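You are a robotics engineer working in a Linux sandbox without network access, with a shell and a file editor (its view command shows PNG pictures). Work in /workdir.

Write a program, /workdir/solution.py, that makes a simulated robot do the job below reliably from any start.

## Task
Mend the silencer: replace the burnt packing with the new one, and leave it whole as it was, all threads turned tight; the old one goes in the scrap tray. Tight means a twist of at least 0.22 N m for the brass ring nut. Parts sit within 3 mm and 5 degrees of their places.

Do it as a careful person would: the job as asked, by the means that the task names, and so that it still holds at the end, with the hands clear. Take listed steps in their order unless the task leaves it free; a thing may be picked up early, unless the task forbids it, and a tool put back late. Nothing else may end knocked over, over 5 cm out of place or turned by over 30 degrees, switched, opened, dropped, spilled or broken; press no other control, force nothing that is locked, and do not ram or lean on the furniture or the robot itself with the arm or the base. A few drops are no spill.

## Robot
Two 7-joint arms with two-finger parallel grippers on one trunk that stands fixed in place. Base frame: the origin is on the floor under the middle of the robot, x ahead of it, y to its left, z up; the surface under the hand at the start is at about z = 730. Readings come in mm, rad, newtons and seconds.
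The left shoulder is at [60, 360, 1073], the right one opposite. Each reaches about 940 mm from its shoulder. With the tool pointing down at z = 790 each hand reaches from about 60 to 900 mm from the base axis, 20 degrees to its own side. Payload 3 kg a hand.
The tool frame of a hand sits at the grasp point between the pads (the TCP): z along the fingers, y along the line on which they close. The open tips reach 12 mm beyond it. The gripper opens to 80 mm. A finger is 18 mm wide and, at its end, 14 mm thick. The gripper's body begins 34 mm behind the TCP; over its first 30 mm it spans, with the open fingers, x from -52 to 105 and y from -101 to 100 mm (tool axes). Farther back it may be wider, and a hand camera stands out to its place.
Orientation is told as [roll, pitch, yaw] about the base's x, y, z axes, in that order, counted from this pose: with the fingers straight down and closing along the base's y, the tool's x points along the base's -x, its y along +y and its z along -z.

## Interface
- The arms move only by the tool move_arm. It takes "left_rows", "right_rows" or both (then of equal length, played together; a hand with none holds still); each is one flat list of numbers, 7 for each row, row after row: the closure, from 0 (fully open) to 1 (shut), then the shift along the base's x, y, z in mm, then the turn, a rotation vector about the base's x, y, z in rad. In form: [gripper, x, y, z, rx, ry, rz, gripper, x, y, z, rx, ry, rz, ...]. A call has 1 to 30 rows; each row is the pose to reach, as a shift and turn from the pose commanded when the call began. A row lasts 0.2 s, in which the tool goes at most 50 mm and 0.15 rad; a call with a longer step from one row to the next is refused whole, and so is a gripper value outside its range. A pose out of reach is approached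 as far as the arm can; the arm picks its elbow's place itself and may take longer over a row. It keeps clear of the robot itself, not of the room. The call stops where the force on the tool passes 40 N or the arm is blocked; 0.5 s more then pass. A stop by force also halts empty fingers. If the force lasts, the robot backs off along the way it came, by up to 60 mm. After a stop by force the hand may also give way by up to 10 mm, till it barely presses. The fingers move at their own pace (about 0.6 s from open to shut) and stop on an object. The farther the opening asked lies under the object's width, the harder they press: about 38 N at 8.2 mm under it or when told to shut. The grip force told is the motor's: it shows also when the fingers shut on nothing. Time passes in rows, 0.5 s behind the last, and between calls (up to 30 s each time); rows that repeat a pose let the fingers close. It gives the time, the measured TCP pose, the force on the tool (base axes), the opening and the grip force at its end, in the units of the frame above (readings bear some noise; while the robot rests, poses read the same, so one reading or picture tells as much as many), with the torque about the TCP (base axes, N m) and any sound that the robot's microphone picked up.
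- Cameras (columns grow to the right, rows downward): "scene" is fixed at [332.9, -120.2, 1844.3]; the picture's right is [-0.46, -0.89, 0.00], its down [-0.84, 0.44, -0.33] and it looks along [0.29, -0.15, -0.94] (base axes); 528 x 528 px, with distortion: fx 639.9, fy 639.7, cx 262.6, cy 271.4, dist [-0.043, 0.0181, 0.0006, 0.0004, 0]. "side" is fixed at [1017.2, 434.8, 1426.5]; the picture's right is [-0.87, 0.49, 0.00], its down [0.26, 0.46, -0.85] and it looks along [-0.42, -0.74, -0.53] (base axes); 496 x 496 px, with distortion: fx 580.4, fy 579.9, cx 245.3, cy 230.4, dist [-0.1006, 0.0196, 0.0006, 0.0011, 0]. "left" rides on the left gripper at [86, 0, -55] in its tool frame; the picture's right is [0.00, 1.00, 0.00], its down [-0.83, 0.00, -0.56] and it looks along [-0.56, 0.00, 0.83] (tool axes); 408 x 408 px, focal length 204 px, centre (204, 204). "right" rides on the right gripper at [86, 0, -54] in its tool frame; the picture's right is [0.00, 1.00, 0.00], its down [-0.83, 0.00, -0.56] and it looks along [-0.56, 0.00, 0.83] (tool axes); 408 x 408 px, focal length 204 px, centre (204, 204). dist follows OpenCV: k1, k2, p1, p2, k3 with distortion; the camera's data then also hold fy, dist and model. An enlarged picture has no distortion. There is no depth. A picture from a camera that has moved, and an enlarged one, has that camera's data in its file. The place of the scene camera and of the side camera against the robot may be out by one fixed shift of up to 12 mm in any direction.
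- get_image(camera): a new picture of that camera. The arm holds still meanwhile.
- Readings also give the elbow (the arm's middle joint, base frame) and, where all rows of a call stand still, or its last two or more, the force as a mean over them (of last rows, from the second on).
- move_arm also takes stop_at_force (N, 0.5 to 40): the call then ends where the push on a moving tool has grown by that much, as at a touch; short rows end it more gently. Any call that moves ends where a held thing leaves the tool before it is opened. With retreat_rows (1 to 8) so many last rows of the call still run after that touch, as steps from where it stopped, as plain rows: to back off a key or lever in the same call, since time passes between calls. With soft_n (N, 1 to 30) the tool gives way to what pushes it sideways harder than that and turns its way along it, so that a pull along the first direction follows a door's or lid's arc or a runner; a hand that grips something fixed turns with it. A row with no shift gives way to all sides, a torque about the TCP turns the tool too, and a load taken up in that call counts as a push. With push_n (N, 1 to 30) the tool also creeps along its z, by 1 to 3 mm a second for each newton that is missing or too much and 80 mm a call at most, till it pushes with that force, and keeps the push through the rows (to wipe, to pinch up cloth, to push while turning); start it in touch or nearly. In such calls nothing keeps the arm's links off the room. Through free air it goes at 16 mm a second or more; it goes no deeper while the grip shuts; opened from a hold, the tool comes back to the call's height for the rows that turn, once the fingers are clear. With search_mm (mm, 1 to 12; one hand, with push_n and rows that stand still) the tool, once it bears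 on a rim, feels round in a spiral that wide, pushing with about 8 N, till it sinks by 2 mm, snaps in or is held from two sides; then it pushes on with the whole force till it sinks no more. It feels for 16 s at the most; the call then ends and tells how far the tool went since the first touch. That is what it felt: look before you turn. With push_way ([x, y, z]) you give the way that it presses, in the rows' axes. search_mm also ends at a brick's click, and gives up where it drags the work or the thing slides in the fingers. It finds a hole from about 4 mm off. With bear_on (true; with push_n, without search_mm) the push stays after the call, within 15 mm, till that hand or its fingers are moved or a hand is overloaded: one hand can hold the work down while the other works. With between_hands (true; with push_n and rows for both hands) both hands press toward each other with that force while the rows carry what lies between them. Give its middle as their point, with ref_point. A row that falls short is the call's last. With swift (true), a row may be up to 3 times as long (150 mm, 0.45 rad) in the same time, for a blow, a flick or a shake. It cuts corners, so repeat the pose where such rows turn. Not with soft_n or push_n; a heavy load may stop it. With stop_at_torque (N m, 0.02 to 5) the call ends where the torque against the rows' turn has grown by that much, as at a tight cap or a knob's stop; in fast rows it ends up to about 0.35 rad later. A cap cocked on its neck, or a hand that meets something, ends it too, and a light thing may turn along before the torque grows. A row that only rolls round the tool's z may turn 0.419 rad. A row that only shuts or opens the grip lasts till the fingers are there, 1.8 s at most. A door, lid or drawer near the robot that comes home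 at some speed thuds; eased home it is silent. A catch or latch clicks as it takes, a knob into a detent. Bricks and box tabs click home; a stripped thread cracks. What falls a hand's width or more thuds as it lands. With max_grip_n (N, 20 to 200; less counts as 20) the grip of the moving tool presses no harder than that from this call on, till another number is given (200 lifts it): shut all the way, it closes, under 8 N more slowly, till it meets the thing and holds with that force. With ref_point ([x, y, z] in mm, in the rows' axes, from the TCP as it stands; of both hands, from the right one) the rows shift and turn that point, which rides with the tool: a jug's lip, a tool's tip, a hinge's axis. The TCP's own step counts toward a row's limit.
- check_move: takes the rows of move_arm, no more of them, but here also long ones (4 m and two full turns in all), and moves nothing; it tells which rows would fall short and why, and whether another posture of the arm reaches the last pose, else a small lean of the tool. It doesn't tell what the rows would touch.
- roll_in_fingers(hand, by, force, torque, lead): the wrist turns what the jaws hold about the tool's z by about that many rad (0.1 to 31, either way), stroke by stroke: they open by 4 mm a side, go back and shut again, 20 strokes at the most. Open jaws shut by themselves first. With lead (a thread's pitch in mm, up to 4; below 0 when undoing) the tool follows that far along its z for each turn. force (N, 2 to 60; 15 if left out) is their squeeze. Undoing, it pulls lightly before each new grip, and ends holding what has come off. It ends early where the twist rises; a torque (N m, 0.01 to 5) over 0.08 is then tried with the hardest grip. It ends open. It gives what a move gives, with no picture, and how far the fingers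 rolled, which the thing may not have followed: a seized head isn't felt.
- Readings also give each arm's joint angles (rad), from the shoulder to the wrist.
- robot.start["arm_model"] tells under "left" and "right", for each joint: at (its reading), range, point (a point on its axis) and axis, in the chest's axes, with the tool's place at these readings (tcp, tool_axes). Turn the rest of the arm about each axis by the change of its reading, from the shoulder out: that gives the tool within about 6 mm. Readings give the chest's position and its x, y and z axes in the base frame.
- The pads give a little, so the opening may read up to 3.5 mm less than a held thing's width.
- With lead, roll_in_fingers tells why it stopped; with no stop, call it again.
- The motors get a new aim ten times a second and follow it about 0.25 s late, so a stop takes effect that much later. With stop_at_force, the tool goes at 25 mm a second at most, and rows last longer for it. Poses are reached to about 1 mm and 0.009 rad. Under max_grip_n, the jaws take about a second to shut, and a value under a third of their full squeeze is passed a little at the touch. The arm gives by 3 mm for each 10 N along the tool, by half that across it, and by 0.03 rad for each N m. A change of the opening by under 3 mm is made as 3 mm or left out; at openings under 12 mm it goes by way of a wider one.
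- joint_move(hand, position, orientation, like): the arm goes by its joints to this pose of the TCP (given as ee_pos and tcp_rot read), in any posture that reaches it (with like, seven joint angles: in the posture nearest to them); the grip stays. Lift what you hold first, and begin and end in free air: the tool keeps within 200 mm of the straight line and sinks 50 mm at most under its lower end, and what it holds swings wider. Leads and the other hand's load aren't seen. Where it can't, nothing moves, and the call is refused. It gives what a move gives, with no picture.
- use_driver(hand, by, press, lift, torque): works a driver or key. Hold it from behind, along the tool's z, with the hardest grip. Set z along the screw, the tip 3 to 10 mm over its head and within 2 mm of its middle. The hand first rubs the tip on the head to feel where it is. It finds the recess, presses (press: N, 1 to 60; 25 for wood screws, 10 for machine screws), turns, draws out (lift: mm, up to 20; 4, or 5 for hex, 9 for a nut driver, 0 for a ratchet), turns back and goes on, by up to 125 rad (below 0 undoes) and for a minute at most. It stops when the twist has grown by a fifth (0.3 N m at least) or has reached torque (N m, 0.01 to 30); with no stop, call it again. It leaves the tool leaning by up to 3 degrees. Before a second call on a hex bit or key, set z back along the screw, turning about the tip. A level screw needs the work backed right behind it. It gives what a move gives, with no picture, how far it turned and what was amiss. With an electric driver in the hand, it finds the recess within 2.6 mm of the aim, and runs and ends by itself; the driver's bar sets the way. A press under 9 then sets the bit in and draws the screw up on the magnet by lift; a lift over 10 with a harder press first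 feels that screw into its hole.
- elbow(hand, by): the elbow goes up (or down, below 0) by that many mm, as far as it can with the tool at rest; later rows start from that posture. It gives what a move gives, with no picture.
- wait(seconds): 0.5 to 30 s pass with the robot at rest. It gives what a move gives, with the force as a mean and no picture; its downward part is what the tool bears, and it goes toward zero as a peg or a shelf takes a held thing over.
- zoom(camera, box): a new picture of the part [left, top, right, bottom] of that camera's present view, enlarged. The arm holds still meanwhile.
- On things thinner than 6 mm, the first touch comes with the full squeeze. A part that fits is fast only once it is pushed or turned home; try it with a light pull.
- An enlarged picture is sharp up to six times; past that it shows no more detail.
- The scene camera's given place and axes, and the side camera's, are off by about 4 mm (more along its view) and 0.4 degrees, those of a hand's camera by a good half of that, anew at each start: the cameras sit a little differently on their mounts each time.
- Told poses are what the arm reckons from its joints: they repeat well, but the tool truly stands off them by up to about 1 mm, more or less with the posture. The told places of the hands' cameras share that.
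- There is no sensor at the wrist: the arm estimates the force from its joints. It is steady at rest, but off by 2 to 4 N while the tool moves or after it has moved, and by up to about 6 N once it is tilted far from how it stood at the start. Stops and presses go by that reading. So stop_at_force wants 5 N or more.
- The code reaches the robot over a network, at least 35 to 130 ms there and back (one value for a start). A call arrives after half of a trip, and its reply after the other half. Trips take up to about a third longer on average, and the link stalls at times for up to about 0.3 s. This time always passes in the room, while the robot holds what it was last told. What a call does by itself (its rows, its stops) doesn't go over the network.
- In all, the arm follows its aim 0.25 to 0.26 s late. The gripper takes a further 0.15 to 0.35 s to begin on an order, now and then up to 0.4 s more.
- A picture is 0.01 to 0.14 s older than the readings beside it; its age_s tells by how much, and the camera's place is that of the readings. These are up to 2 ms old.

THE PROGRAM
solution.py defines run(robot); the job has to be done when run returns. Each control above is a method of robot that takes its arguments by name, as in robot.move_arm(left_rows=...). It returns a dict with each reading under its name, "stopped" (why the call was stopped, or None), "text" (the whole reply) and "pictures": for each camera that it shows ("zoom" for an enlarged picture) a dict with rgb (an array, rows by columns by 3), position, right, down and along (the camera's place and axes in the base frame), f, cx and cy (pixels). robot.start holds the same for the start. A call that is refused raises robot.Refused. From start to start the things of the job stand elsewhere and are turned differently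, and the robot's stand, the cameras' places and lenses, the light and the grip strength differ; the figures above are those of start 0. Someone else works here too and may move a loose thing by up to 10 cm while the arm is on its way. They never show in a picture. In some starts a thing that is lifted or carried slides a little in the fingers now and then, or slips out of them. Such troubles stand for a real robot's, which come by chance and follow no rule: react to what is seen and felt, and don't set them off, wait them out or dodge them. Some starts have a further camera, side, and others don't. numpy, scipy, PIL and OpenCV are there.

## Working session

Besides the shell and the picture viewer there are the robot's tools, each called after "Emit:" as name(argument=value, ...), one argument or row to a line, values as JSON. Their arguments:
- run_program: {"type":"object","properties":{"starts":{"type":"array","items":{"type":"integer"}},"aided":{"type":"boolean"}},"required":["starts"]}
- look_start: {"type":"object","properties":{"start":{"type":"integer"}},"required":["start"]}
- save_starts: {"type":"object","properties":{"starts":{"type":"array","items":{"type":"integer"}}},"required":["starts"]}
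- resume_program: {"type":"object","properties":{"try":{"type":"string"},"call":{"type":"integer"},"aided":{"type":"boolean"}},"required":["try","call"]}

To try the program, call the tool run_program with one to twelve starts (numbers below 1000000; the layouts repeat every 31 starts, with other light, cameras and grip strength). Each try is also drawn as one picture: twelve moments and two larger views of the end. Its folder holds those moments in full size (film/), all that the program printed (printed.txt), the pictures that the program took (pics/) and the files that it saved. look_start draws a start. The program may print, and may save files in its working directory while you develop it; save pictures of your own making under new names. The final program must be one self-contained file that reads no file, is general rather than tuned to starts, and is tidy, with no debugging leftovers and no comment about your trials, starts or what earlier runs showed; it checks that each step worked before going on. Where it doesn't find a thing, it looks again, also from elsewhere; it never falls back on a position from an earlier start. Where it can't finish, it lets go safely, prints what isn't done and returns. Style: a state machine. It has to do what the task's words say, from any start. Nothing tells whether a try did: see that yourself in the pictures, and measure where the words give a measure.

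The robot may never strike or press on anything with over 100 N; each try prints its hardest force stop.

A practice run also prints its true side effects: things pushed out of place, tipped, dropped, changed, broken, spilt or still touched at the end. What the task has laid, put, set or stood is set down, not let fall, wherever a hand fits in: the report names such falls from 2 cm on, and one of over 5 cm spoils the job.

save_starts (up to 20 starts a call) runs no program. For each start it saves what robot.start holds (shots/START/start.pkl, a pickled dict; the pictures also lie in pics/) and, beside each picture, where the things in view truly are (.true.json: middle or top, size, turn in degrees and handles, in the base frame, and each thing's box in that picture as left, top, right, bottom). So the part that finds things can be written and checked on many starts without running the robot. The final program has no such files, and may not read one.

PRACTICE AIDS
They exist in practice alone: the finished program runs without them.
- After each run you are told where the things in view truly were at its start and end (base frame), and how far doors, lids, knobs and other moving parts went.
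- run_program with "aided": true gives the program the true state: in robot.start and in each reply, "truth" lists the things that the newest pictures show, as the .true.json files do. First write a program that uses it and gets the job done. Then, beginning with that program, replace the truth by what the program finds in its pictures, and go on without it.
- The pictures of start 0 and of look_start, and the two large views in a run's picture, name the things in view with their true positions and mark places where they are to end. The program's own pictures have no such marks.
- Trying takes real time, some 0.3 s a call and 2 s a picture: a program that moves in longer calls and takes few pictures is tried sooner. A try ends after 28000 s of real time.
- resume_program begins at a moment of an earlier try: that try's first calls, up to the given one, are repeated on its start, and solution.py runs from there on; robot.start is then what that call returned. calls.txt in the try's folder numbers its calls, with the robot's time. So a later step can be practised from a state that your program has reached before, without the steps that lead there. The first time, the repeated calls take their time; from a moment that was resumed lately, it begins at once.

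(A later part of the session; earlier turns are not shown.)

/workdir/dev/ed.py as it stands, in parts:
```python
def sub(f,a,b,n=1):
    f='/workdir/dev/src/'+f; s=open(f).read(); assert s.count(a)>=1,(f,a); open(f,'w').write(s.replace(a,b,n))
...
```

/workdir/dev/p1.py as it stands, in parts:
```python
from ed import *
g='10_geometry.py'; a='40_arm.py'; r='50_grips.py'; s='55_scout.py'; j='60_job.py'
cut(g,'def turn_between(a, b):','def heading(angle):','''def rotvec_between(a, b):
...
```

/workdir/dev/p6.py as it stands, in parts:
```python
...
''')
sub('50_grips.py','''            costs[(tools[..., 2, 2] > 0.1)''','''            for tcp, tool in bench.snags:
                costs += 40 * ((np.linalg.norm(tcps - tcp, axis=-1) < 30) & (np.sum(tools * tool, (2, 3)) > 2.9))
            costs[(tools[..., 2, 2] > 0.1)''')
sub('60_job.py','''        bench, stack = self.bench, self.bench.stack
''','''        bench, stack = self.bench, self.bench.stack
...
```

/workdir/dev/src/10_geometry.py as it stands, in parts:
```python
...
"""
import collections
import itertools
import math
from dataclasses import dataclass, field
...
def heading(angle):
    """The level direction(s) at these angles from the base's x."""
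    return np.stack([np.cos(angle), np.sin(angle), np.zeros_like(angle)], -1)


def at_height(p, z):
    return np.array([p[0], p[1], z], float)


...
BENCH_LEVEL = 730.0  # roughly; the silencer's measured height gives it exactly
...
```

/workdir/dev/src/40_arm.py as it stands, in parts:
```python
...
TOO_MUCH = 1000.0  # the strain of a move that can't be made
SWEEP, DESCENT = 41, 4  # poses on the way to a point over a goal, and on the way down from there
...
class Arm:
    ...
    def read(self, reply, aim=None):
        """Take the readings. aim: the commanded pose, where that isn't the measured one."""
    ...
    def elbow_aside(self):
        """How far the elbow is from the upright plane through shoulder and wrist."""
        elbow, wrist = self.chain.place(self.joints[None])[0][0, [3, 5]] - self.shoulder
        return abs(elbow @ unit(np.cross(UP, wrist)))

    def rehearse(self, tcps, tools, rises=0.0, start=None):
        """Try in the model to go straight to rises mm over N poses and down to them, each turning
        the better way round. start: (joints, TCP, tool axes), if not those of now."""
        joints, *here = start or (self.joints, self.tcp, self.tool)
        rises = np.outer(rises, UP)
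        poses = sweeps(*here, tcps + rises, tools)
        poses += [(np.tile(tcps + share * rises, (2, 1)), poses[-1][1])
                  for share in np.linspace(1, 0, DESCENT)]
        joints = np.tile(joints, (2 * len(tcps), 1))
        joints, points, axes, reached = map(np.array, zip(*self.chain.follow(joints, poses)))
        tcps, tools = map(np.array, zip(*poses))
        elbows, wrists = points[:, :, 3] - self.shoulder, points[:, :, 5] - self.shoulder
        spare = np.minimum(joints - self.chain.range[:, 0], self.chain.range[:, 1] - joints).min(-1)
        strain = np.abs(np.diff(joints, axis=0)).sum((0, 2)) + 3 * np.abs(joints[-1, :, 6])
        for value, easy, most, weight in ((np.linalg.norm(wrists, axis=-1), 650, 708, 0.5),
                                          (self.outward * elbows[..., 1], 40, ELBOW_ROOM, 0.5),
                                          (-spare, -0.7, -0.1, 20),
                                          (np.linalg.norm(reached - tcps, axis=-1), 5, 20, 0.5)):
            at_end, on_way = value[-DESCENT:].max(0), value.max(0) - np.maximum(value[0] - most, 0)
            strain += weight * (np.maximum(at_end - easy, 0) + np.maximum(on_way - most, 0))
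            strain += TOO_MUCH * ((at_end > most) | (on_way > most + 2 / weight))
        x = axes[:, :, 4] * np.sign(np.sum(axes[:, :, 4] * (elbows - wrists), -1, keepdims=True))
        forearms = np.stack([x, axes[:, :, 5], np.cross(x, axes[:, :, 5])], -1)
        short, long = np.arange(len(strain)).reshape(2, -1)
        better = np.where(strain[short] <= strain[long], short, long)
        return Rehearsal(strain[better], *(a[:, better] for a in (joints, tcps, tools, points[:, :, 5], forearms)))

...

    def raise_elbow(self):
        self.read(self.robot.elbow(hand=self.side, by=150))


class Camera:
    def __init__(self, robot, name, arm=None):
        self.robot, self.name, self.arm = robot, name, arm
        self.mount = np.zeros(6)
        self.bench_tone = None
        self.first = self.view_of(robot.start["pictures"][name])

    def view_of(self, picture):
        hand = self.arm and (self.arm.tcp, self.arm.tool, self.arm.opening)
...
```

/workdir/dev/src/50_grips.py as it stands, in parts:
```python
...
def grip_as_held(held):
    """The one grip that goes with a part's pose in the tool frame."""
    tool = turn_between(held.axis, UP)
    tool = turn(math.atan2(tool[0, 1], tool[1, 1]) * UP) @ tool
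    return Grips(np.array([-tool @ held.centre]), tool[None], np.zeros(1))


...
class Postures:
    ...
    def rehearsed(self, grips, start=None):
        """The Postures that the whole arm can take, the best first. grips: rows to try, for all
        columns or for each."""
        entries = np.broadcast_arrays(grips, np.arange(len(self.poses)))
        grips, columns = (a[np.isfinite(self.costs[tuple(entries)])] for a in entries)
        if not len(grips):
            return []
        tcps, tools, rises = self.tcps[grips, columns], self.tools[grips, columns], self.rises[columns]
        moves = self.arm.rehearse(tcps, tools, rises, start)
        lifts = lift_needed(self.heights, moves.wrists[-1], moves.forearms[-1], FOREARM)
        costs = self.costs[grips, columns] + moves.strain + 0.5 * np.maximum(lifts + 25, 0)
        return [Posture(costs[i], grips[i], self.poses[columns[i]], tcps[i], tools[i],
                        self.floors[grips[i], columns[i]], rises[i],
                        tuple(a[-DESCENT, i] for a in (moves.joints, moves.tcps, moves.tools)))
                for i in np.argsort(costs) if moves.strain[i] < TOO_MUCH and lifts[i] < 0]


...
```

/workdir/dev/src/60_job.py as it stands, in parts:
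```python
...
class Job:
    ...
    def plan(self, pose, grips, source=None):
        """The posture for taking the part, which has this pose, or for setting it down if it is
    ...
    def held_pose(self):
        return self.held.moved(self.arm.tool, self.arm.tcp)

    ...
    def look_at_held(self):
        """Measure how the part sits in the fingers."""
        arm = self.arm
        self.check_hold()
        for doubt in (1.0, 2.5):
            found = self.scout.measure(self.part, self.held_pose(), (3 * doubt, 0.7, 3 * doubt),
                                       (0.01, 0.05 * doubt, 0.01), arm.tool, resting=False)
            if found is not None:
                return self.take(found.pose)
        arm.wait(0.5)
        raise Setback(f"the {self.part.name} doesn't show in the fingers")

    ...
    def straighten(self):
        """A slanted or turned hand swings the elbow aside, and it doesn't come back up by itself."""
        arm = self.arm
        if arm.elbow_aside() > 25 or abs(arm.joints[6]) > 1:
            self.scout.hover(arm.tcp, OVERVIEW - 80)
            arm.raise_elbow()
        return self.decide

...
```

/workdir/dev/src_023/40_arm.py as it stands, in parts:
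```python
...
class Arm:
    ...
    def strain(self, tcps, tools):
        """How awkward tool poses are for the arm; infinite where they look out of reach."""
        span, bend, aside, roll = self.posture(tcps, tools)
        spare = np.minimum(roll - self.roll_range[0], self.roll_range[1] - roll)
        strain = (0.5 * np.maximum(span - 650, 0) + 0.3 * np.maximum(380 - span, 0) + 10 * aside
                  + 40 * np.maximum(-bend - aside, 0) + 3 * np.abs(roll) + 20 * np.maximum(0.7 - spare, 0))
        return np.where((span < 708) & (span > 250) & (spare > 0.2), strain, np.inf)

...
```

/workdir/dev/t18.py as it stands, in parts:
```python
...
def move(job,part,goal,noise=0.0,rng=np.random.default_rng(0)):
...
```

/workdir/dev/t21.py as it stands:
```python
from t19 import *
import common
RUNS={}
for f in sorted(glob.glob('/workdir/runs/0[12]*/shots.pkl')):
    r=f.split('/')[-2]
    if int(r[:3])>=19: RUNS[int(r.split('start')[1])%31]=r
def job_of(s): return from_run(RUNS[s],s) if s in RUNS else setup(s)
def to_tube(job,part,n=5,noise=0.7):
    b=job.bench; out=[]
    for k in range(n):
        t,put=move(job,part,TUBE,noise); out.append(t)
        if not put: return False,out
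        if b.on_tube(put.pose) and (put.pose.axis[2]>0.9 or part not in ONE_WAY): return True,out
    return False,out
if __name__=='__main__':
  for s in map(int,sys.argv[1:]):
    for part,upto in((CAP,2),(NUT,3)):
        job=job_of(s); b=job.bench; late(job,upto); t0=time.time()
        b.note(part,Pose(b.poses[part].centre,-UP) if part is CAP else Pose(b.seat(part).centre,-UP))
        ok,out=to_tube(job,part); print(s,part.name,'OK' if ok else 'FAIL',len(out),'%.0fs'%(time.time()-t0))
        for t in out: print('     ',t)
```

```bash
cd /workdir; d=$(ls -d runs/027*start21); cat $d/printed.txt | cut -c1-220 | head -60; grep -n "== straighten" -A6 $d/log.txt | cut -c1-200 | tail -90
```

```text
110 straighten ['right hand out of reach, approached as far as the arm can: row 1']
132 straighten ['right hand out of reach, approached as far as the arm can: row 1']
171 FLIP end cap
189 straighten ['right hand out of reach, approached as far as the arm can: row 1']
carry: there is no way to set the end cap down as it is held
carry: there is no way to set the end cap down as it is held
222 straighten ['right hand out of reach, approached as far as the arm can: row 1']
carry: there is no way to set the end cap down as it is held
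carry: there is no way to set the end cap down as it is held
carry: there is no way to set the end cap down as it is held
carry: there is no way to set the end cap down as it is held
255 straighten ['right hand out of reach, approached as far as the arm can: row 1']
carry: there is no way to set the end cap down as it is held
carry: there is no way to set the end cap down as it is held
carry: there is no way to set the end cap down as it is held
carry: there is no way to set the end cap down as it is held
287 straighten ['right hand out of reach, approached as far as the arm can: row 1']
carry: there is no way to set the end cap down as it is held
carry: there is no way to set the end cap down as it is held
carry: there is no way to set the end cap down as it is held
328 straighten ['right hand out of reach, approached as far as the arm can: row 1']
356 straighten ['right hand out of reach, approached as far as the arm can: row 1']
356 FLIPPED end cap
403 straighten ['right hand out of reach, approached as far as the arm can: row 6 (row 6: joint 6 at its en']
404 straighten ['right hand out of reach, approached as far as the arm can: row 1']
424 straighten ['right hand out of reach, approached as far as the arm can: row 1']
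442 FLIP ring nut
464 straighten ['right hand out of reach, approached as far as the arm can: row 1']
464 FLIPPED ring nut
491 straighten ['right hand out of reach, approached as far as the arm can: row 1']
The silencer is mended, its nut is tight, and the burnt packing is in the tray.
t 1286.1 calls 512 cpu 72 setbacks 13
331-189 533s == search end cap on its side on the bench
332-190 535s    move_arm 6 {} [653.8, -462.4, 1080.6] [0.002, -0.002, -0.683] F [-0.8, -0.5, 3.6] w 79.0 q7 0.483 el [191.0, -373.0, 1372.0]  
--
399:220 589s == straighten end cap bench
400-221 592s    move_arm 10 {} [731.7, -525.4, 999.8] [0.003, -0.003, -0.681] F [-1.1, 0.8, 3.7] w 78.8 q7 0.384 el [282.0, -397.0, 1310.0]  
401-222 593s    elbow 0 {'hand': 'right', 'by': 150} [731.7, -525.4, 999.6] [0.003, -0.005, -0.681] F [-1.0, 0.7, 3.8] w 78.8 q7 0.386 el [282.0, -397.0, 1310.0]  ['right hand out of reach, approached
402-222 593s !! straighten ['right hand out of reach, approached as far as the arm can: row 1']
403-222 593s == reach end cap upside down on the tube
404-224 595s    move_arm 1 {'max_grip_n': 40.0} [731.8, -525.4, 999.7] [0.003, -0.005, -0.681] F [-0.9, 0.8, 3.6] w 78.8 q7 0.386 el [282.0, -397.0, 1310.0]  
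405-225 600s    move_arm 25 {} [733.9, -525.8, 899.8] [-0.002, 0.951, 2.117] F [0.3, 0.7, 3.0] w 78.8 q7 -0.941 el [300.0, -345.0, 1294.0]  
--
473:253 647s == straighten end cap bench
474-254 653s    move_arm 28 {} [732.4, -525.7, 1001.1] [0.002, 0.009, -0.681] F [-1.9, -0.1, 2.3] w 79.5 q7 0.384 el [284.0, -398.0, 1308.0]  
475-255 654s    elbow 0 {'hand': 'right', 'by': 150} [732.5, -525.7, 1001.0] [0.002, 0.007, -0.681] F [-1.9, -0.1, 2.0] w 79.5 q7 0.382 el [284.0, -398.0, 1308.0]  ['right hand out of reach, approache
476-255 654s !! straighten ['right hand out of reach, approached as far as the arm can: row 1']
477-255 654s == reach end cap upside down on the tube
478-257 656s    move_arm 1 {'max_grip_n': 40.0} [732.5, -525.7, 1001.1] [0.002, 0.007, -0.681] F [-1.9, 0.0, 2.2] w 79.5 q7 0.382 el [284.0, -398.0, 1308.0]  
479-258 662s    move_arm 25 {} [732.3, -525.8, 898.3] [-0.003, 0.944, 2.112] F [0.8, 1.6, 3.6] w 79.5 q7 -0.944 el [300.0, -346.0, 1295.0]  
--
546:285 707s == straighten end cap bench
547-286 714s    move_arm 28 {} [733.9, -525.5, 1000.1] [-0.004, 0.003, -0.681] F [-0.7, 0.9, 1.8] w 79.5 q7 0.386 el [285.0, -397.0, 1307.0]  
548-287 714s    elbow 0 {'hand': 'right', 'by': 150} [734.0, -525.4, 1000.1] [-0.004, 0.003, -0.679] F [-0.7, 1.1, 2.0] w 79.5 q7 0.384 el [285.0, -397.0, 1307.0]  ['right hand out of reach, approache
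549-287 714s !! straighten ['right hand out of reach, approached as far as the arm can: row 1']
550-287 714s == reach end cap upside down on the tube
551-289 716s    move_arm 1 {'max_grip_n': 40.0} [734.0, -525.5, 1000.1] [-0.004, 0.003, -0.679] F [-0.6, 1.2, 1.9] w 79.5 q7 0.384 el [285.0, -397.0, 1307.0]  
552-290 722s    move_arm 25 {} [732.8, -526.1, 899.5] [-0.004, 0.953, 2.112] F [-0.6, 1.7, 2.3] w 79.5 q7 -0.934 el [300.0, -345.0, 1294.0]  
--
633:326 783s == straighten end cap on its side on the bench
634-327 789s    move_arm 21 {} [612.7, -330.5, 999.8] [0.0, -0.002, -0.436] F [-0.6, 0.2, 1.8] w 79.5 q7 0.459 el [172.0, -344.0, 1379.0]  
635-328 790s    elbow 0 {'hand': 'right', 'by': 150} [612.8, -330.5, 999.6] [0.0, -0.002, -0.435] F [-0.5, 0.4, 1.8] w 79.5 q7 0.457 el [172.0, -344.0, 1379.0]  ['right hand out of reach, approached a
636-328 790s !! straighten ['right hand out of reach, approached as far as the arm can: row 1']
637-328 790s == reach end cap upside down on the tube
638-330 791s    move_arm 1 {'max_grip_n': 40.0} [612.8, -330.5, 999.6] [0.0, -0.002, -0.435] F [-0.6, 0.0, 1.7] w 79.5 q7 0.457 el [172.0, -344.0, 1379.0]  
639-331 796s    move_arm 19 {} [607.2, -324.4, 896.4] [0.0, 0.372, 1.641] F [-1.1, 1.2, 3.1] w 79.5 q7 -1.14 el [223.0, -319.0, 1353.0]  
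--
683:353 839s == straighten end cap upside down on the tube
684-354 846s    move_arm 30 {} [728.8, -250.5, 992.7] [-0.297, 0.389, 2.32] F [-0.7, 2.0, 3.2] w 78.8 q7 -1.874 el [234.0, -334.0, 1348.0]  
685-355 851s    move_arm 22 {} [709.0, -248.2, 1000.6] [0.0, 0.005, -0.126] F [-1.1, 0.8, 2.4] w 78.8 q7 0.227 el [252.0, -304.0, 1331.0]  
686-356 852s    elbow 0 {'hand': 'right', 'by': 150} [709.0, -248.2, 1000.6] [0.0, 0.003, -0.126] F [-1.2, 0.9, 2.5] w 78.8 q7 0.225 el [252.0, -304.0, 1331.0]  ['right hand out of reach, approached a
687-356 852s !! straighten ['right hand out of reach, approached as far as the arm can: row 1']
688-356 852s !! FLIPPED end cap
689-356 852s == decide end cap upside down on the tube
--
736:381 895s == straighten end cap on its side on the bench
737-381 895s == decide end cap on its side on the bench
738-381 895s == reach end cap tube
739-383 896s    move_arm 1 {'max_grip_n': 40.0} [613.1, -333.5, 808.8] [0.01, 0.876, -1.492] F [-0.9, 0.8, 2.9] w 79.0 q7 0.585 el [307.0, -399.0, 1283.0]  
740-384 903s    move_arm 30 {} [599.1, -321.7, 896.1] [0.005, 0.367, 1.642] F [-2.2, 2.0, 3.2] w 79.0 q7 -1.084 el [222.0, -337.0, 1356.0]  
741-385 904s    move_arm 1 {} [599.0, -321.9, 895.9] [0.005, 0.365, 1.64] F [-2.2, 2.0, 3.0] w 79.0 q7 -1.082 el [222.0, -337.0, 1356.0]  
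742-386 908s    move_arm 15 {'stop_at_force': 7.0} [598.6, -322.2, 832.0] [0.005, 0.365, 1.64] F [-2.2, -0.6, 2.7] w 79.0 q7 -0.995 el [259.0, -332.0, 1331.0]  
--
774:402 943s == straighten end cap tube
775-403 946s    move_arm 12 {} [736.4, -251.0, 960.4] [0.009, -0.611, -0.115] F [-1.6, 1.2, 3.5] w 79.0 q7 -3.108 el [305.0, -248.0, 1258.0]  ['right hand out of reach, approached as far as the arm ca
776-403 946s !! straighten ['right hand out of reach, approached as far as the arm can: row 6 (row 6: joint 6 at its en']
777-404 947s    elbow 0 {'hand': 'right', 'by': 150} [736.4, -251.0, 960.4] [0.007, -0.611, -0.114] F [-1.8, 1.3, 3.5] w 79.0 q7 -3.108 el [305.0, -248.0, 1258.0]  ['right hand out of reach, approache
778-404 947s !! straighten ['right hand out of reach, approached as far as the arm can: row 1']
779-404 947s == decide end cap tube
780-404 947s == reach ring nut tube
--
811:422 985s == straighten ring nut bench
812-423 993s    move_arm 30 {} [481.6, -283.8, 1000.4] [-0.005, 0.0, -0.506] F [-1.5, 1.3, 2.2] w 57.2 q7 0.709 el [60.0, -366.0, 1400.0]  
813-424 994s    elbow 0 {'hand': 'right', 'by': 150} [481.6, -283.8, 1000.1] [-0.005, 0.0, -0.506] F [-1.2, 1.3, 2.0] w 57.2 q7 0.707 el [60.0, -366.0, 1400.0]  ['right hand out of reach, approached a
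814-424 994s !! straighten ['right hand out of reach, approached as far as the arm can: row 1']
815-424 994s == decide ring nut bench
816-424 994s == reach ring nut tube
817-426 996s    move_arm 1 {'max_grip_n': 40.0} [481.6, -283.8, 1000.1] [-0.005, 0.0, -0.506] F [-1.4, 1.1, 2.1] w 57.2 q7 0.707 el [60.0, -366.0, 1400.0]  
--
847:442 1028s == straighten ring nut tube
848-442 1028s !! FLIP ring nut
849-442 1028s == reach ring nut upside down on the tube
850-444 1031s    move_arm 1 {'max_grip_n': 40.0} [758.3, -255.2, 980.9] [0.005, -0.004, 0.148] F [-0.2, 1.4, 2.0] w 57.5 q7 -0.016 el [296.0, -320.0, 1295.0]  
851-445 1036s    move_arm 24 {} [755.5, -251.4, 984.0] [1.248, 1.569, -2.536] F [-1.2, 3.7, 6.2] w 57.5 q7 -0.541 el [254.0, -221.0, 1296.0]  
852-446 1038s    move_arm 4 {'stop_at_force': 7.0} [755.6, -251.4, 976.2] [1.089, 1.569, -2.696] F [-1.0, 3.2, 5.2] w 57.5 q7 -0.527 el [257.0, -219.0, 1292.0]  
853-446 1038s == grasp ring nut upside down on the tube
--
879:461 1067s == straighten ring nut upside down on the tube
880-462 1074s    move_arm 30 {} [727.1, -252.2, 1000.4] [-0.354, 0.573, 2.4] F [-1.5, 1.0, 2.5] w 58.0 q7 -1.707 el [226.0, -321.0, 1352.0]  
881-463 1079s    move_arm 23 {} [705.5, -249.0, 1000.4] [0.0, 0.003, -0.131] F [-1.6, 3.4, 2.3] w 58.0 q7 0.204 el [248.0, -295.0, 1332.0]  
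882-464 1080s    elbow 0 {'hand': 'right', 'by': 150} [705.5, -249.0, 1000.5] [0.0, 0.003, -0.131] F [-1.6, 3.2, 2.5] w 58.0 q7 0.204 el [248.0, -295.0, 1332.0]  ['right hand out of reach, approached 
883-464 1080s !! straighten ['right hand out of reach, approached as far as the arm can: row 1']
884-464 1080s !! FLIPPED ring nut
885-464 1080s == decide ring nut upside down on the tube
--
930:489 1122s == straighten ring nut tube
931-490 1127s    move_arm 19 {} [708.8, -252.9, 1000.7] [0.0, -0.005, -0.138] F [-3.5, 1.4, 0.4] w 57.2 q7 0.091 el [244.0, -258.0, 1323.0]  
932-491 1128s    elbow 0 {'hand': 'right', 'by': 150} [708.7, -252.8, 999.9] [0.0, 0.004, -0.138] F [-2.1, 1.5, 1.0] w 57.2 q7 0.147 el [248.0, -277.0, 1327.0]  ['right hand out of reach, approached a
933-491 1128s !! straighten ['right hand out of reach, approached as far as the arm can: row 1']
934-491 1128s == decide ring nut tube
935-491 1128s == tighten ring nut tube
936-492 1134s    move_arm 25 {} [758.3, -253.8, 962.8] [0.002, -0.004, 2.738] F [-1.9, 0.6, 2.1] w 57.2 q7 -2.592 el [302.0, -322.0, 1289.0]  
```

```bash
cd /workdir/dev; cp -r src src_027; python3 - <<'E'
from ed import *
sub('40_arm.py','''            at_end, on_way = value[-DESCENT:].max(0)''','''            if start:  # the arm won't be exactly there
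                most -= 0.2 * (most - easy)
            at_end, on_way = value[-DESCENT:].max(0)''')
sub('40_arm.py','''    def raise_elbow(self):
        self.read(self.robot.elbow(hand=self.side, by=150))
''','''    def raise_elbow(self):
        self.read(self.robot.elbow(hand=self.side, by=150))

    def unwind(self):
        """Swing by the joints into the usual posture, high over the bench and away from its ends."""
        bearing = -0.15 * self.outward
        tcp = at_height(self.shoulder, BENCH_LEVEL + 390) + 630 * heading(bearing)
        self.move([(at_height(self.tcp, tcp[2]), self.tool), (tcp, self.tool)])
        with contextlib.suppress(self.robot.Refused):
            self.read(self.robot.joint_move(hand=self.side, position=tcp.tolist(), orientation=[0, 0, bearing],
                                            like=[0.15, 0.3, 0, 1.6, 0, 1.2, 0]))
''')
sub('10_geometry.py','import collections\n','import collections\nimport contextlib\n')
sub('50_grips.py','moves.strain[i] < TOO_MUCH and lifts[i] < 0]','moves.strain[i] < TOO_MUCH and lifts[i] < (-5 if start else 0)]')
sub('60_job.py','''        arm = self.arm
        self.posture = self.plan(self.held_pose(), grip_as_held(self.held))
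        if self.posture is None:
''','''        arm, last, goal = self.arm, self.posture, self.goal
        self.posture = self.plan(self.held_pose(), grip_as_held(self.held))
        if last is not None and (self.posture is None or self.goal != goal):
            self.bench.snags.append((last.tcp, last.tool))
        if self.posture is None:
''')
sub('60_job.py','''        if arm.elbow_aside() > 25 or abs(arm.joints[6]) > 1:
''','''        if abs(arm.joints[4]) > 2:  # the forearm has rolled over
            arm.unwind()
        if arm.elbow_aside() > 25 or max(abs(arm.joints[[4, 6]])) > 1:
''')
E
cd /workdir; dev/build.sh; cd dev; cat common.py; (python3 t18.py $(seq 0 15) > /tmp/a.txt &  python3 t18.py $(seq 16 30) > /tmp/b.txt; wait); cat /tmp/a.txt /tmp/b.txt | grep -n "NO \|side on\|start" | cut -c1-200
```

```text
1915 solution.py
import glob,pickle,json,sys,os,time
SRC=sorted(glob.glob('/workdir/dev/src/*.py'))
def source(upto='99'): return ''.join(open(f).read() for f in SRC if os.path.basename(f)[:2]<=upto)
exec(compile(source(),'solution','exec'),globals())
def overlay(view,items,k=2):
    im=cv2.resize(bgr(view),None,fx=k,fy=k,interpolation=cv2.INTER_CUBIC)
    for shape,pose,posts in items:
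        P,px,n,sh=view.edges(shape,pose.centre[None],pose.axis[None],2.0,posts)
        for u in px[sh]: cv2.circle(im,(int(((u[0]+.5)*k-.5)*16),int(((u[1]+.5)*k-.5)*16)),16,(0,0,255),-1,cv2.LINE_AA,4)
    return im
def tiles(ims,cols,sz,out='/workdir/dev/t.png'):
    L=[]
    for im in ims:
        k=sz/max(im.shape[:2]); im=cv2.resize(im,None,fx=k,fy=k,interpolation=cv2.INTER_AREA)
        c=np.zeros((sz,sz,3),np.uint8); c[:im.shape[0],:im.shape[1]]=im[:sz,:sz]; L.append(c)
    while len(L)%cols: L.append(L[0]*0)
    cv2.imwrite(out,np.vstack([np.hstack(L[k:k+cols]) for k in range(0,len(L),cols)]))
def label(im,t,y=20,s=0.7):
    cv2.putText(im,t,(4,y),0,s,(0,0,0),4); cv2.putText(im,t,(4,y),0,s,(0,255,255),1); return im
NAMES={'brass ring nut':NUT,'blue end cap':CAP,'silencer sleeve':SLEEVE,'new packing':NEW,'burnt packing':OLD}
def loadpic(path):
    d=json.load(open(path[:-4]+'.json')); d['rgb']=cv2.imread(path)[:,:,::-1].copy(); return d
class Plot:
    C={'orange':(0,140,255),'b':(255,0,0),'gray':(130,130,130),'m':(255,0,255),'k':(0,0,0),'y':(0,200,200),'g':(0,160,0),'r':(0,0,255)}
    def __init__(s,xr,yr,n=800,g=0.2):
        s.xr,s.yr,s.n=xr,yr,n; s.im=np.full((n,n,3),255,np.uint8)
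        for x in np.arange(-4,4,g):
            u,v=s.px(x,x); cv2.line(s.im,(u,0),(u,n),(220,)*3); cv2.line(s.im,(0,v),(n,v),(220,)*3)
            cv2.putText(s.im,'%.1f'%x,(u,n-4),0,.4,(0,0,0)); cv2.putText(s.im,'%.1f'%x,(2,v),0,.4,(0,0,0))
    def px(s,x,y): return int((x-s.xr[0])/(s.xr[1]-s.xr[0])*s.n),int((s.yr[1]-y)/(s.yr[1]-s.yr[0])*s.n)
    def plot(s,X,Y,m='.',color='k',ms=1):
        for x,y in zip(X,Y): cv2.circle(s.im,s.px(x,y),0 if m==',' else 1 if m=='.' else 2,s.C[color],1)
def truths(s):
    out={}
    for f in glob.glob(f'/workdir/shots/{s}/pics/*.true.json'):
        d=json.load(open(f))
        for t in (d if isinstance(d,list) else d['things']):
            out[t['name']+('' if 'centre' in t else ' top')]=t
    return out
def start(s): return pickle.load(open(f'/workdir/shots/{s}/start.pkl','rb'))

def bgr(v):
    l,rg,bg=np.moveaxis(v.tones,-1,0); g=l-(rg+bg)/2.7
    return np.clip(np.exp(np.dstack([g+bg/.9,g,g+rg/.9]))-13.5,0,255).astype(np.uint8)
1:start 0 [ 760. -255.  730.] [ 776. -177.  786.] [ 603. -135.  730.]
10:start 1 [ 760. -305.  730.] [ 814. -415.  786.] [ 618. -183.  730.]
19:start 2 [788. 286. 730.] [755. 174. 786.] [609. 246. 730.]
28:start 3 [ 760. -255.  730.] [ 722. -114.  786.] [ 621. -237.  730.]
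37:start 4 [753. 322. 730.] [659. 411. 786.] [573. 297. 730.]
46:start 5 [ 760. -305.  730.] [ 805. -169.  786.] [ 633. -279.  730.]
55:start 6 [ 760. -305.  730.] [ 788. -134.  786.] [ 642. -186.  730.]
64:start 7 [ 760. -255.  730.] [ 857. -289.  786.] [ 636. -135.  730.]
73:start 8 [753. 322. 730.] [676. 468. 786.] [600. 282. 730.]
82:start 9 [824. 251. 730.] [880. 170. 786.] [663. 207. 730.]
91:start 10 [ 760. -305.  730.] [ 832. -103.  786.] [ 633. -195.  730.]
100:start 11 [ 760. -305.  730.] [ 830. -159.  786.] [ 678. -189.  730.]
109:start 12 [ 760. -305.  730.] [ 778. -153.  786.] [ 624. -207.  730.]
118:start 13 [ 760. -305.  730.] [ 762. -181.  786.] [ 621. -249.  730.]
127:start 14 [ 760. -305.  730.] [ 828. -189.  786.] [ 642. -201.  730.]
136:start 15 [ 760. -305.  730.] [ 827. -215.  786.] [ 615. -225.  730.]
145:start 16 [ 760. -255.  730.] [ 890. -168.  786.] [ 648. -153.  730.]
154:start 17 [ 760. -255.  730.] [ 683. -263.  786.] [ 669. -138.  730.]
163:start 18 [ 760. -255.  730.] [798. -58. 786.] [ 624. -216.  730.]
172:start 19 [753. 322. 730.] [667. 426. 786.] [564. 306. 730.]
181:start 20 [ 760. -305.  730.] [ 809. -102.  786.] [ 618. -255.  730.]
190:start 21 [ 760. -255.  730.] [800. -80. 786.] [ 615. -177.  730.]
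199:start 22 [ 760. -305.  730.] [ 850. -244.  786.] [ 615. -174.  730.]
208:start 23 [ 760. -305.  730.] [ 824. -204.  786.] [ 639. -195.  730.]
217:start 24 [ 760. -305.  730.] [ 795. -191.  786.] [ 651. -186.  730.]
226:start 25 [ 760. -255.  730.] [ 850. -122.  786.] [ 624. -153.  730.]
235:start 26 [753. 322. 730.] [642. 472. 786.] [630. 258. 730.]
244:start 27 [ 760. -305.  730.] [ 850. -319.  786.] [ 633. -183.  730.]
253:start 28 [ 760. -305.  730.] [ 788. -124.  786.] [ 624. -264.  730.]
262:start 29 [788. 286. 730.] [709. 377. 786.] [615. 267. 730.]
266:   burnt pa NO TAKE 5.7s
267:start 30 [ 760. -255.  730.] [851. -91. 786.] [ 651. -132.  730.]
```

```bash
cd /workdir/dev; grep -A9 "start 29\|start 9 \|start 2 " /tmp/a.txt /tmp/b.txt -h | cut -c1-200; cat > t23.py <<'E'
from t21 import *
for s in map(int,sys.argv[1:]):
    job=job_of(s); b=job.bench; print('start',s,RUNS.get(s))
    for part,goal in((NUT,BENCH),(CAP,BENCH),(SLEEVE,BENCH),(OLD,TRAY),(NEW,TUBE),(SLEEVE,TUBE),(CAP,TUBE),(NUT,TUBE)):
        t0=time.time(); t,put=move(job,part,goal,0.7); print('  ',part.name[:8].ljust(8),t,'%.1fs'%(time.time()-t0))
        if not put: break
E
python3 t23.py 29 2 9 | cut -c1-200; (python3 t21.py 0 2 9 16 21 > /tmp/a.txt & python3 t21.py 29 26 22 7 4 > /tmp/b.txt; wait); grep -h "OK\|FAIL" /tmp/a.txt /tmp/b.txt
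```

```text
start 2 [788. 286. 730.] [755. 174. 786.] [609. 246. 730.]
   ring nut c  2 z924 tilt0.00  dir 0.0 el 333 q567 [-0.   1.1  0. ] -> c 20 z743 tilt0.00  dir 0.0 el 357 q567 [0.1 0.6 0.4] bench up+1 aside 19 2.0s
   end cap  c  9 z912 tilt0.20^ dir 1.2 el 350 q567 [-0.4  1.1 -1.6] -> c149 z757 tilt0.20^ dir 1.9 el 371 q567 [-0.4  0.7 -1. ] bench up+1 aside 10 4.4s
   sleeve   c  3 z894 tilt0.20  dir-0.1 el 341 q567 [-0.  1.  0.] -> c 60 z857 tilt0.20  dir-0.0 el 357 q567 [-0.   0.5  0. ] bench up+1 aside 0 3.2s
   burnt pa c  8 z875 tilt0.95^ dir 0.9 el 295 q567 [-1.1  1.  -1.3] -> c  4 z834 tilt0.95^ dir 1.1 el 268 q567 [-1.2  1.  -0.7] tray up+1 aside 8 1.8s
   new pack c  5 z830 tilt0.95^ dir 1.0 el 232 q567 [-1.1  1.1 -1. ] -> c  5 z875 tilt0.95^ dir 1.2 el 279 q567 [-1.   1.2 -1.2] tube up+1 aside 8 1.0s
   sleeve   c  2 z852 tilt0.20  dir-0.0 el 353 q567 [ 0.   0.5 -0. ] -> c  7 z894 tilt0.20  dir-0.1 el 338 q567 [-0.  1.  0.] tube up+1 aside 0 0.7s
   end cap  c 32 z745 tilt0.20^ dir 1.6 el 368 q567 [-0.4  0.6 -1.2] -> c 15 z912 tilt0.20^ dir 1.2 el 346 q567 [-0.4  1.1 -1.6] tube up+1 aside 20 1.6s
   ring nut c  4 z743 tilt0.00  dir 0.0 el 358 q567 [0.1 0.6 0.4] -> c  4 z930 tilt0.00  dir 0.0 el 334 q567 [-0.   1.1  0. ] tube up+1 aside 0 0.5s
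start 3 [ 760. -255.  730.] [ 722. -114.  786.] [ 621. -237.  730.]
--
start 9 [824. 251. 730.] [880. 170. 786.] [663. 207. 730.]
   ring nut c  1 z926 tilt0.20  dir-0.1 el 323 q567 [-0.   0.9 -0. ] -> c 19 z745 tilt0.20  dir-0.4 el 264 q567 [-0.1  0.5  0. ] bench up+1 aside 7 1.4s
   end cap  c  1 z912 tilt0.20  dir-0.1 el 322 q567 [-0.   0.9 -0. ] -> c 23 z753 tilt0.20  dir 0.5 el 325 q567 [0.1 0.4 0.5] bench up+1 aside 31 1.5s
   sleeve   c  6 z892 tilt0.70  dir-0.1 el 335 q567 [-0.   0.3  0. ] -> c 56 z855 tilt0.70  dir-0.4 el 250 q567 [-0.1  0.1  0.1] bench up+1 aside 5 2.6s
   burnt pa c  8 z875 tilt0.95^ dir 0.9 el 259 q567 [-0.9  0.9 -1.4] -> c  4 z834 tilt0.95^ dir 1.1 el 222 q567 [-1.   1.  -0.8] tray up+1 aside 39 1.8s
   new pack c 42 z836 tilt0.70^ dir 0.8 el 255 q567 [-0.8  1.  -1.6] -> c 17 z892 tilt0.70^ dir 0.9 el 295 q567 [-0.8  1.  -1.6] tube up+1 aside 2 0.9s
   sleeve   c  5 z854 tilt0.50  dir-0.4 el 248 q567 [-0.1  0.4  0. ] -> c  5 z894 tilt0.50  dir-0.1 el 328 q567 [ 0.   0.6 -0. ] tube up+1 aside 1 1.1s
   end cap  c  3 z745 tilt0.20  dir 0.5 el 324 q567 [0.1 0.4 0.5] -> c 10 z912 tilt0.20  dir-0.1 el 322 q567 [ 0.   0.9 -0. ] tube up+1 aside 0 0.9s
   ring nut c 11 z746 tilt0.35  dir 0.9 el 183 q567 [-0.1  0.7  1.5] -> c  4 z933 tilt0.35  dir-0.1 el 328 q567 [-0.   0.7  0. ] tube up+1 aside 3 1.2s
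start 10 [ 760. -305.  730.] [ 832. -103.  786.] [ 633. -195.  730.]
--
start 29 [788. 286. 730.] [709. 377. 786.] [615. 267. 730.]
   ring nut c  2 z924 tilt0.00  dir 0.0 el 334 q567 [-0.   1.1  0. ] -> c 18 z743 tilt0.00  dir 0.0 el 269 q567 [-0.   0.8  0.3] bench up+1 aside 2 2.3s
   end cap  c  2 z910 tilt0.00  dir 0.0 el 334 q567 [-0.   1.1  0. ] -> c 43 z751 tilt0.00  dir 0.0 el 285 q567 [-0.1  0.6  0. ] bench up+1 aside 10 1.5s
   sleeve   c  2 z895 tilt0.50  dir-0.1 el 341 q567 [ 0.   0.5 -0. ] -> c 42 z858 tilt0.50  dir-0.8 el 335 q567 [ 0.1  0.5 -0.7] bench up+1 aside 39 2.9s
   burnt pa NO TAKE 5.7s
start 30 [ 760. -255.  730.] [851. -91. 786.] [ 651. -132.  730.]
   ring nut c  0 z924 tilt0.00  dir 0.0 el-324 q567 [-0.   1.1 -0. ] -> c 18 z743 tilt0.00  dir 0.0 el-364 q567 [ 0.1  0.6 -0. ] bench up+1 aside 9 1.4s
   end cap  c  2 z910 tilt0.00  dir 0.0 el-324 q567 [-0.   1.1 -0. ] -> c 24 z751 tilt0.00  dir 0.0 el-337 q567 [ 0.   0.5 -0. ] bench up+1 aside 2 1.4s
   sleeve   c  4 z893 tilt0.00  dir 0.0 el-326 q567 [-0.   1.3 -0. ] -> c 38 z856 tilt0.00  dir 0.0 el-398 q567 [ 0.1  0.9 -0.1] bench up+1 aside 15 1.5s
   burnt pa c  7 z875 tilt0.95^ dir 1.2 el-368 q567 [1.1 1.  1.2] -> c  4 z834 tilt0.95^ dir 1.2 el-331 q567 [1.7 0.6 0.8] tray up+1 aside 27 1.4s
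start 29 026_start29
   ring nut c  1 z926 tilt0.20  dir-0.1 el 336 q567 [-0.   0.8  0. ] -> c 19 z746 tilt0.20  dir-0.3 el 279 q567 [-0.1  0.5  0. ] bench up+1 aside 7 2.1s
   end cap  c  3 z910 tilt0.00  dir 0.0 el 333 q567 [-0.   1.1  0. ] -> c 42 z751 tilt0.01  dir 0.0 el 288 q567 [-0.1  0.6  0. ] bench up+1 aside 9 1.1s
   sleeve   c  2 z895 tilt0.50  dir-0.1 el 341 q567 [0.  0.5 0. ] -> c 50 z857 tilt0.50  dir 0.3 el 244 q567 [-0.2  0.5  0.7] bench up+1 aside 29 1.7s
   burnt pa NO TAKE 4.7s
start 2 026_start2
   ring nut c  2 z924 tilt0.00  dir 0.0 el 334 q567 [-0.   1.1  0. ] -> c 27 z744 tilt0.01^ dir 0.0 el 361 q567 [0.1 0.6 0.2] bench up+1 aside 12 1.8s
   end cap  c  3 z910 tilt0.00  dir 0.0 el 334 q567 [-0.   1.1  0. ] -> c 86 z751 tilt0.01  dir 0.0 el 377 q567 [ 0.1  0.7 -0. ] bench up+1 aside 7 4.7s
   sleeve   c  2 z895 tilt0.20  dir-0.1 el 339 q567 [-0.  1.  0.] -> c 58 z858 tilt0.20  dir-0.0 el 351 q567 [ 0.   0.5 -0. ] bench up+1 aside 2 2.1s
   burnt pa c  8 z875 tilt0.95^ dir 0.9 el 293 q567 [-1.1  0.9 -1.3] -> c  4 z835 tilt0.97^ dir 1.1 el 263 q567 [-1.2  1.  -0.7] tray up+1 aside 10 1.3s
   new pack c  5 z830 tilt0.95^ dir 1.0 el 230 q567 [-1.1  1.1 -1. ] -> c  5 z875 tilt0.96^ dir 1.2 el 277 q567 [-1.   1.2 -1.2] tube up+1 aside 10 0.7s
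   sleeve   c  2 z852 tilt0.20  dir-0.0 el 350 q567 [ 0.   0.5 -0. ] -> c  7 z895 tilt0.21  dir-0.1 el 338 q567 [-0.  1.  0.] tube up+1 aside 0 0.9s
   end cap  c 26 z743 tilt0.00  dir 0.0 el 376 q567 [ 0.1  0.7 -0. ] -> c 11 z911 tilt0.01  dir 0.0 el 334 q567 [ 0.   1.1 -0. ] tube up+1 aside 0 0.4s
   ring nut c  3 z743 tilt0.00  dir 0.0 el 353 q567 [0.1 0.6 0.4] -> c  4 z932 tilt0.00  dir 0.0 el 333 q567 [-0.   1.1 -0. ] tube up+1 aside 0 0.5s
start 9 027_start9
   ring nut c  1 z926 tilt0.20  dir-0.1 el 323 q567 [-0.   0.9 -0. ] -> c 19 z746 tilt0.22  dir-0.4 el 263 q567 [-0.1  0.5  0. ] bench up+1 aside 7 1.7s
   end cap  c  1 z912 tilt0.20  dir-0.1 el 322 q567 [-0.   0.9 -0. ] -> c 20 z755 tilt0.21  dir 0.5 el 329 q567 [0.1 0.4 0.5] bench up+1 aside 32 1.7s
   sleeve   c  2 z895 tilt0.50  dir-0.1 el 336 q567 [-0.   0.6  0. ] -> c 58 z858 tilt0.50  dir-0.4 el 261 q567 [-0.2  0.4  0.1] bench up+1 aside 12 2.3s
   burnt pa c  8 z875 tilt0.95^ dir 0.9 el 273 q567 [-1.   1.  -1.4] -> c  4 z835 tilt0.97^ dir 1.1 el 237 q567 [-1.1  1.  -0.8] tray up+1 aside 21 1.6s
   new pack c 41 z835 tilt0.70^ dir 0.8 el 256 q567 [-0.8  1.  -1.6] -> c 18 z892 tilt0.70^ dir 0.9 el 299 q567 [-0.8  1.  -1.6] tube up+1 aside 1 0.7s
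   sleeve   c  2 z854 tilt0.50  dir-0.4 el 253 q567 [-0.1  0.4  0. ] -> c  6 z895 tilt0.51  dir-0.1 el 328 q567 [ 0.   0.6 -0. ] tube up+1 aside 1 0.9s
   end cap  c  3 z745 tilt0.20  dir 0.6 el 328 q567 [0.1 0.4 0.5] -> c 10 z912 tilt0.21  dir-0.2 el 323 q567 [ 0.   0.9 -0. ] tube up+1 aside 0 0.8s
   ring nut c 11 z746 tilt0.35  dir 0.9 el 183 q567 [-0.1  0.7  1.5] -> c  4 z932 tilt0.35  dir-0.1 el 328 q567 [-0.   0.6  0. ] tube up+1 aside 2 0.7s
0 end cap OK 3 4s
0 ring nut OK 1 1s
2 end cap OK 3 2s
2 ring nut OK 1 0s
9 end cap OK 3 2s
9 ring nut OK 1 1s
16 end cap OK 3 3s
16 ring nut OK 1 1s
21 end cap OK 3 4s
21 ring nut OK 1 1s
29 end cap OK 2 2s
29 ring nut OK 1 1s
26 end cap OK 2 1s
26 ring nut OK 1 1s
22 end cap OK 3 3s
22 ring nut OK 1 1s
7 end cap OK 3 4s
7 ring nut OK 1 0s
4 end cap OK 2 1s
4 ring nut OK 1 1s
```

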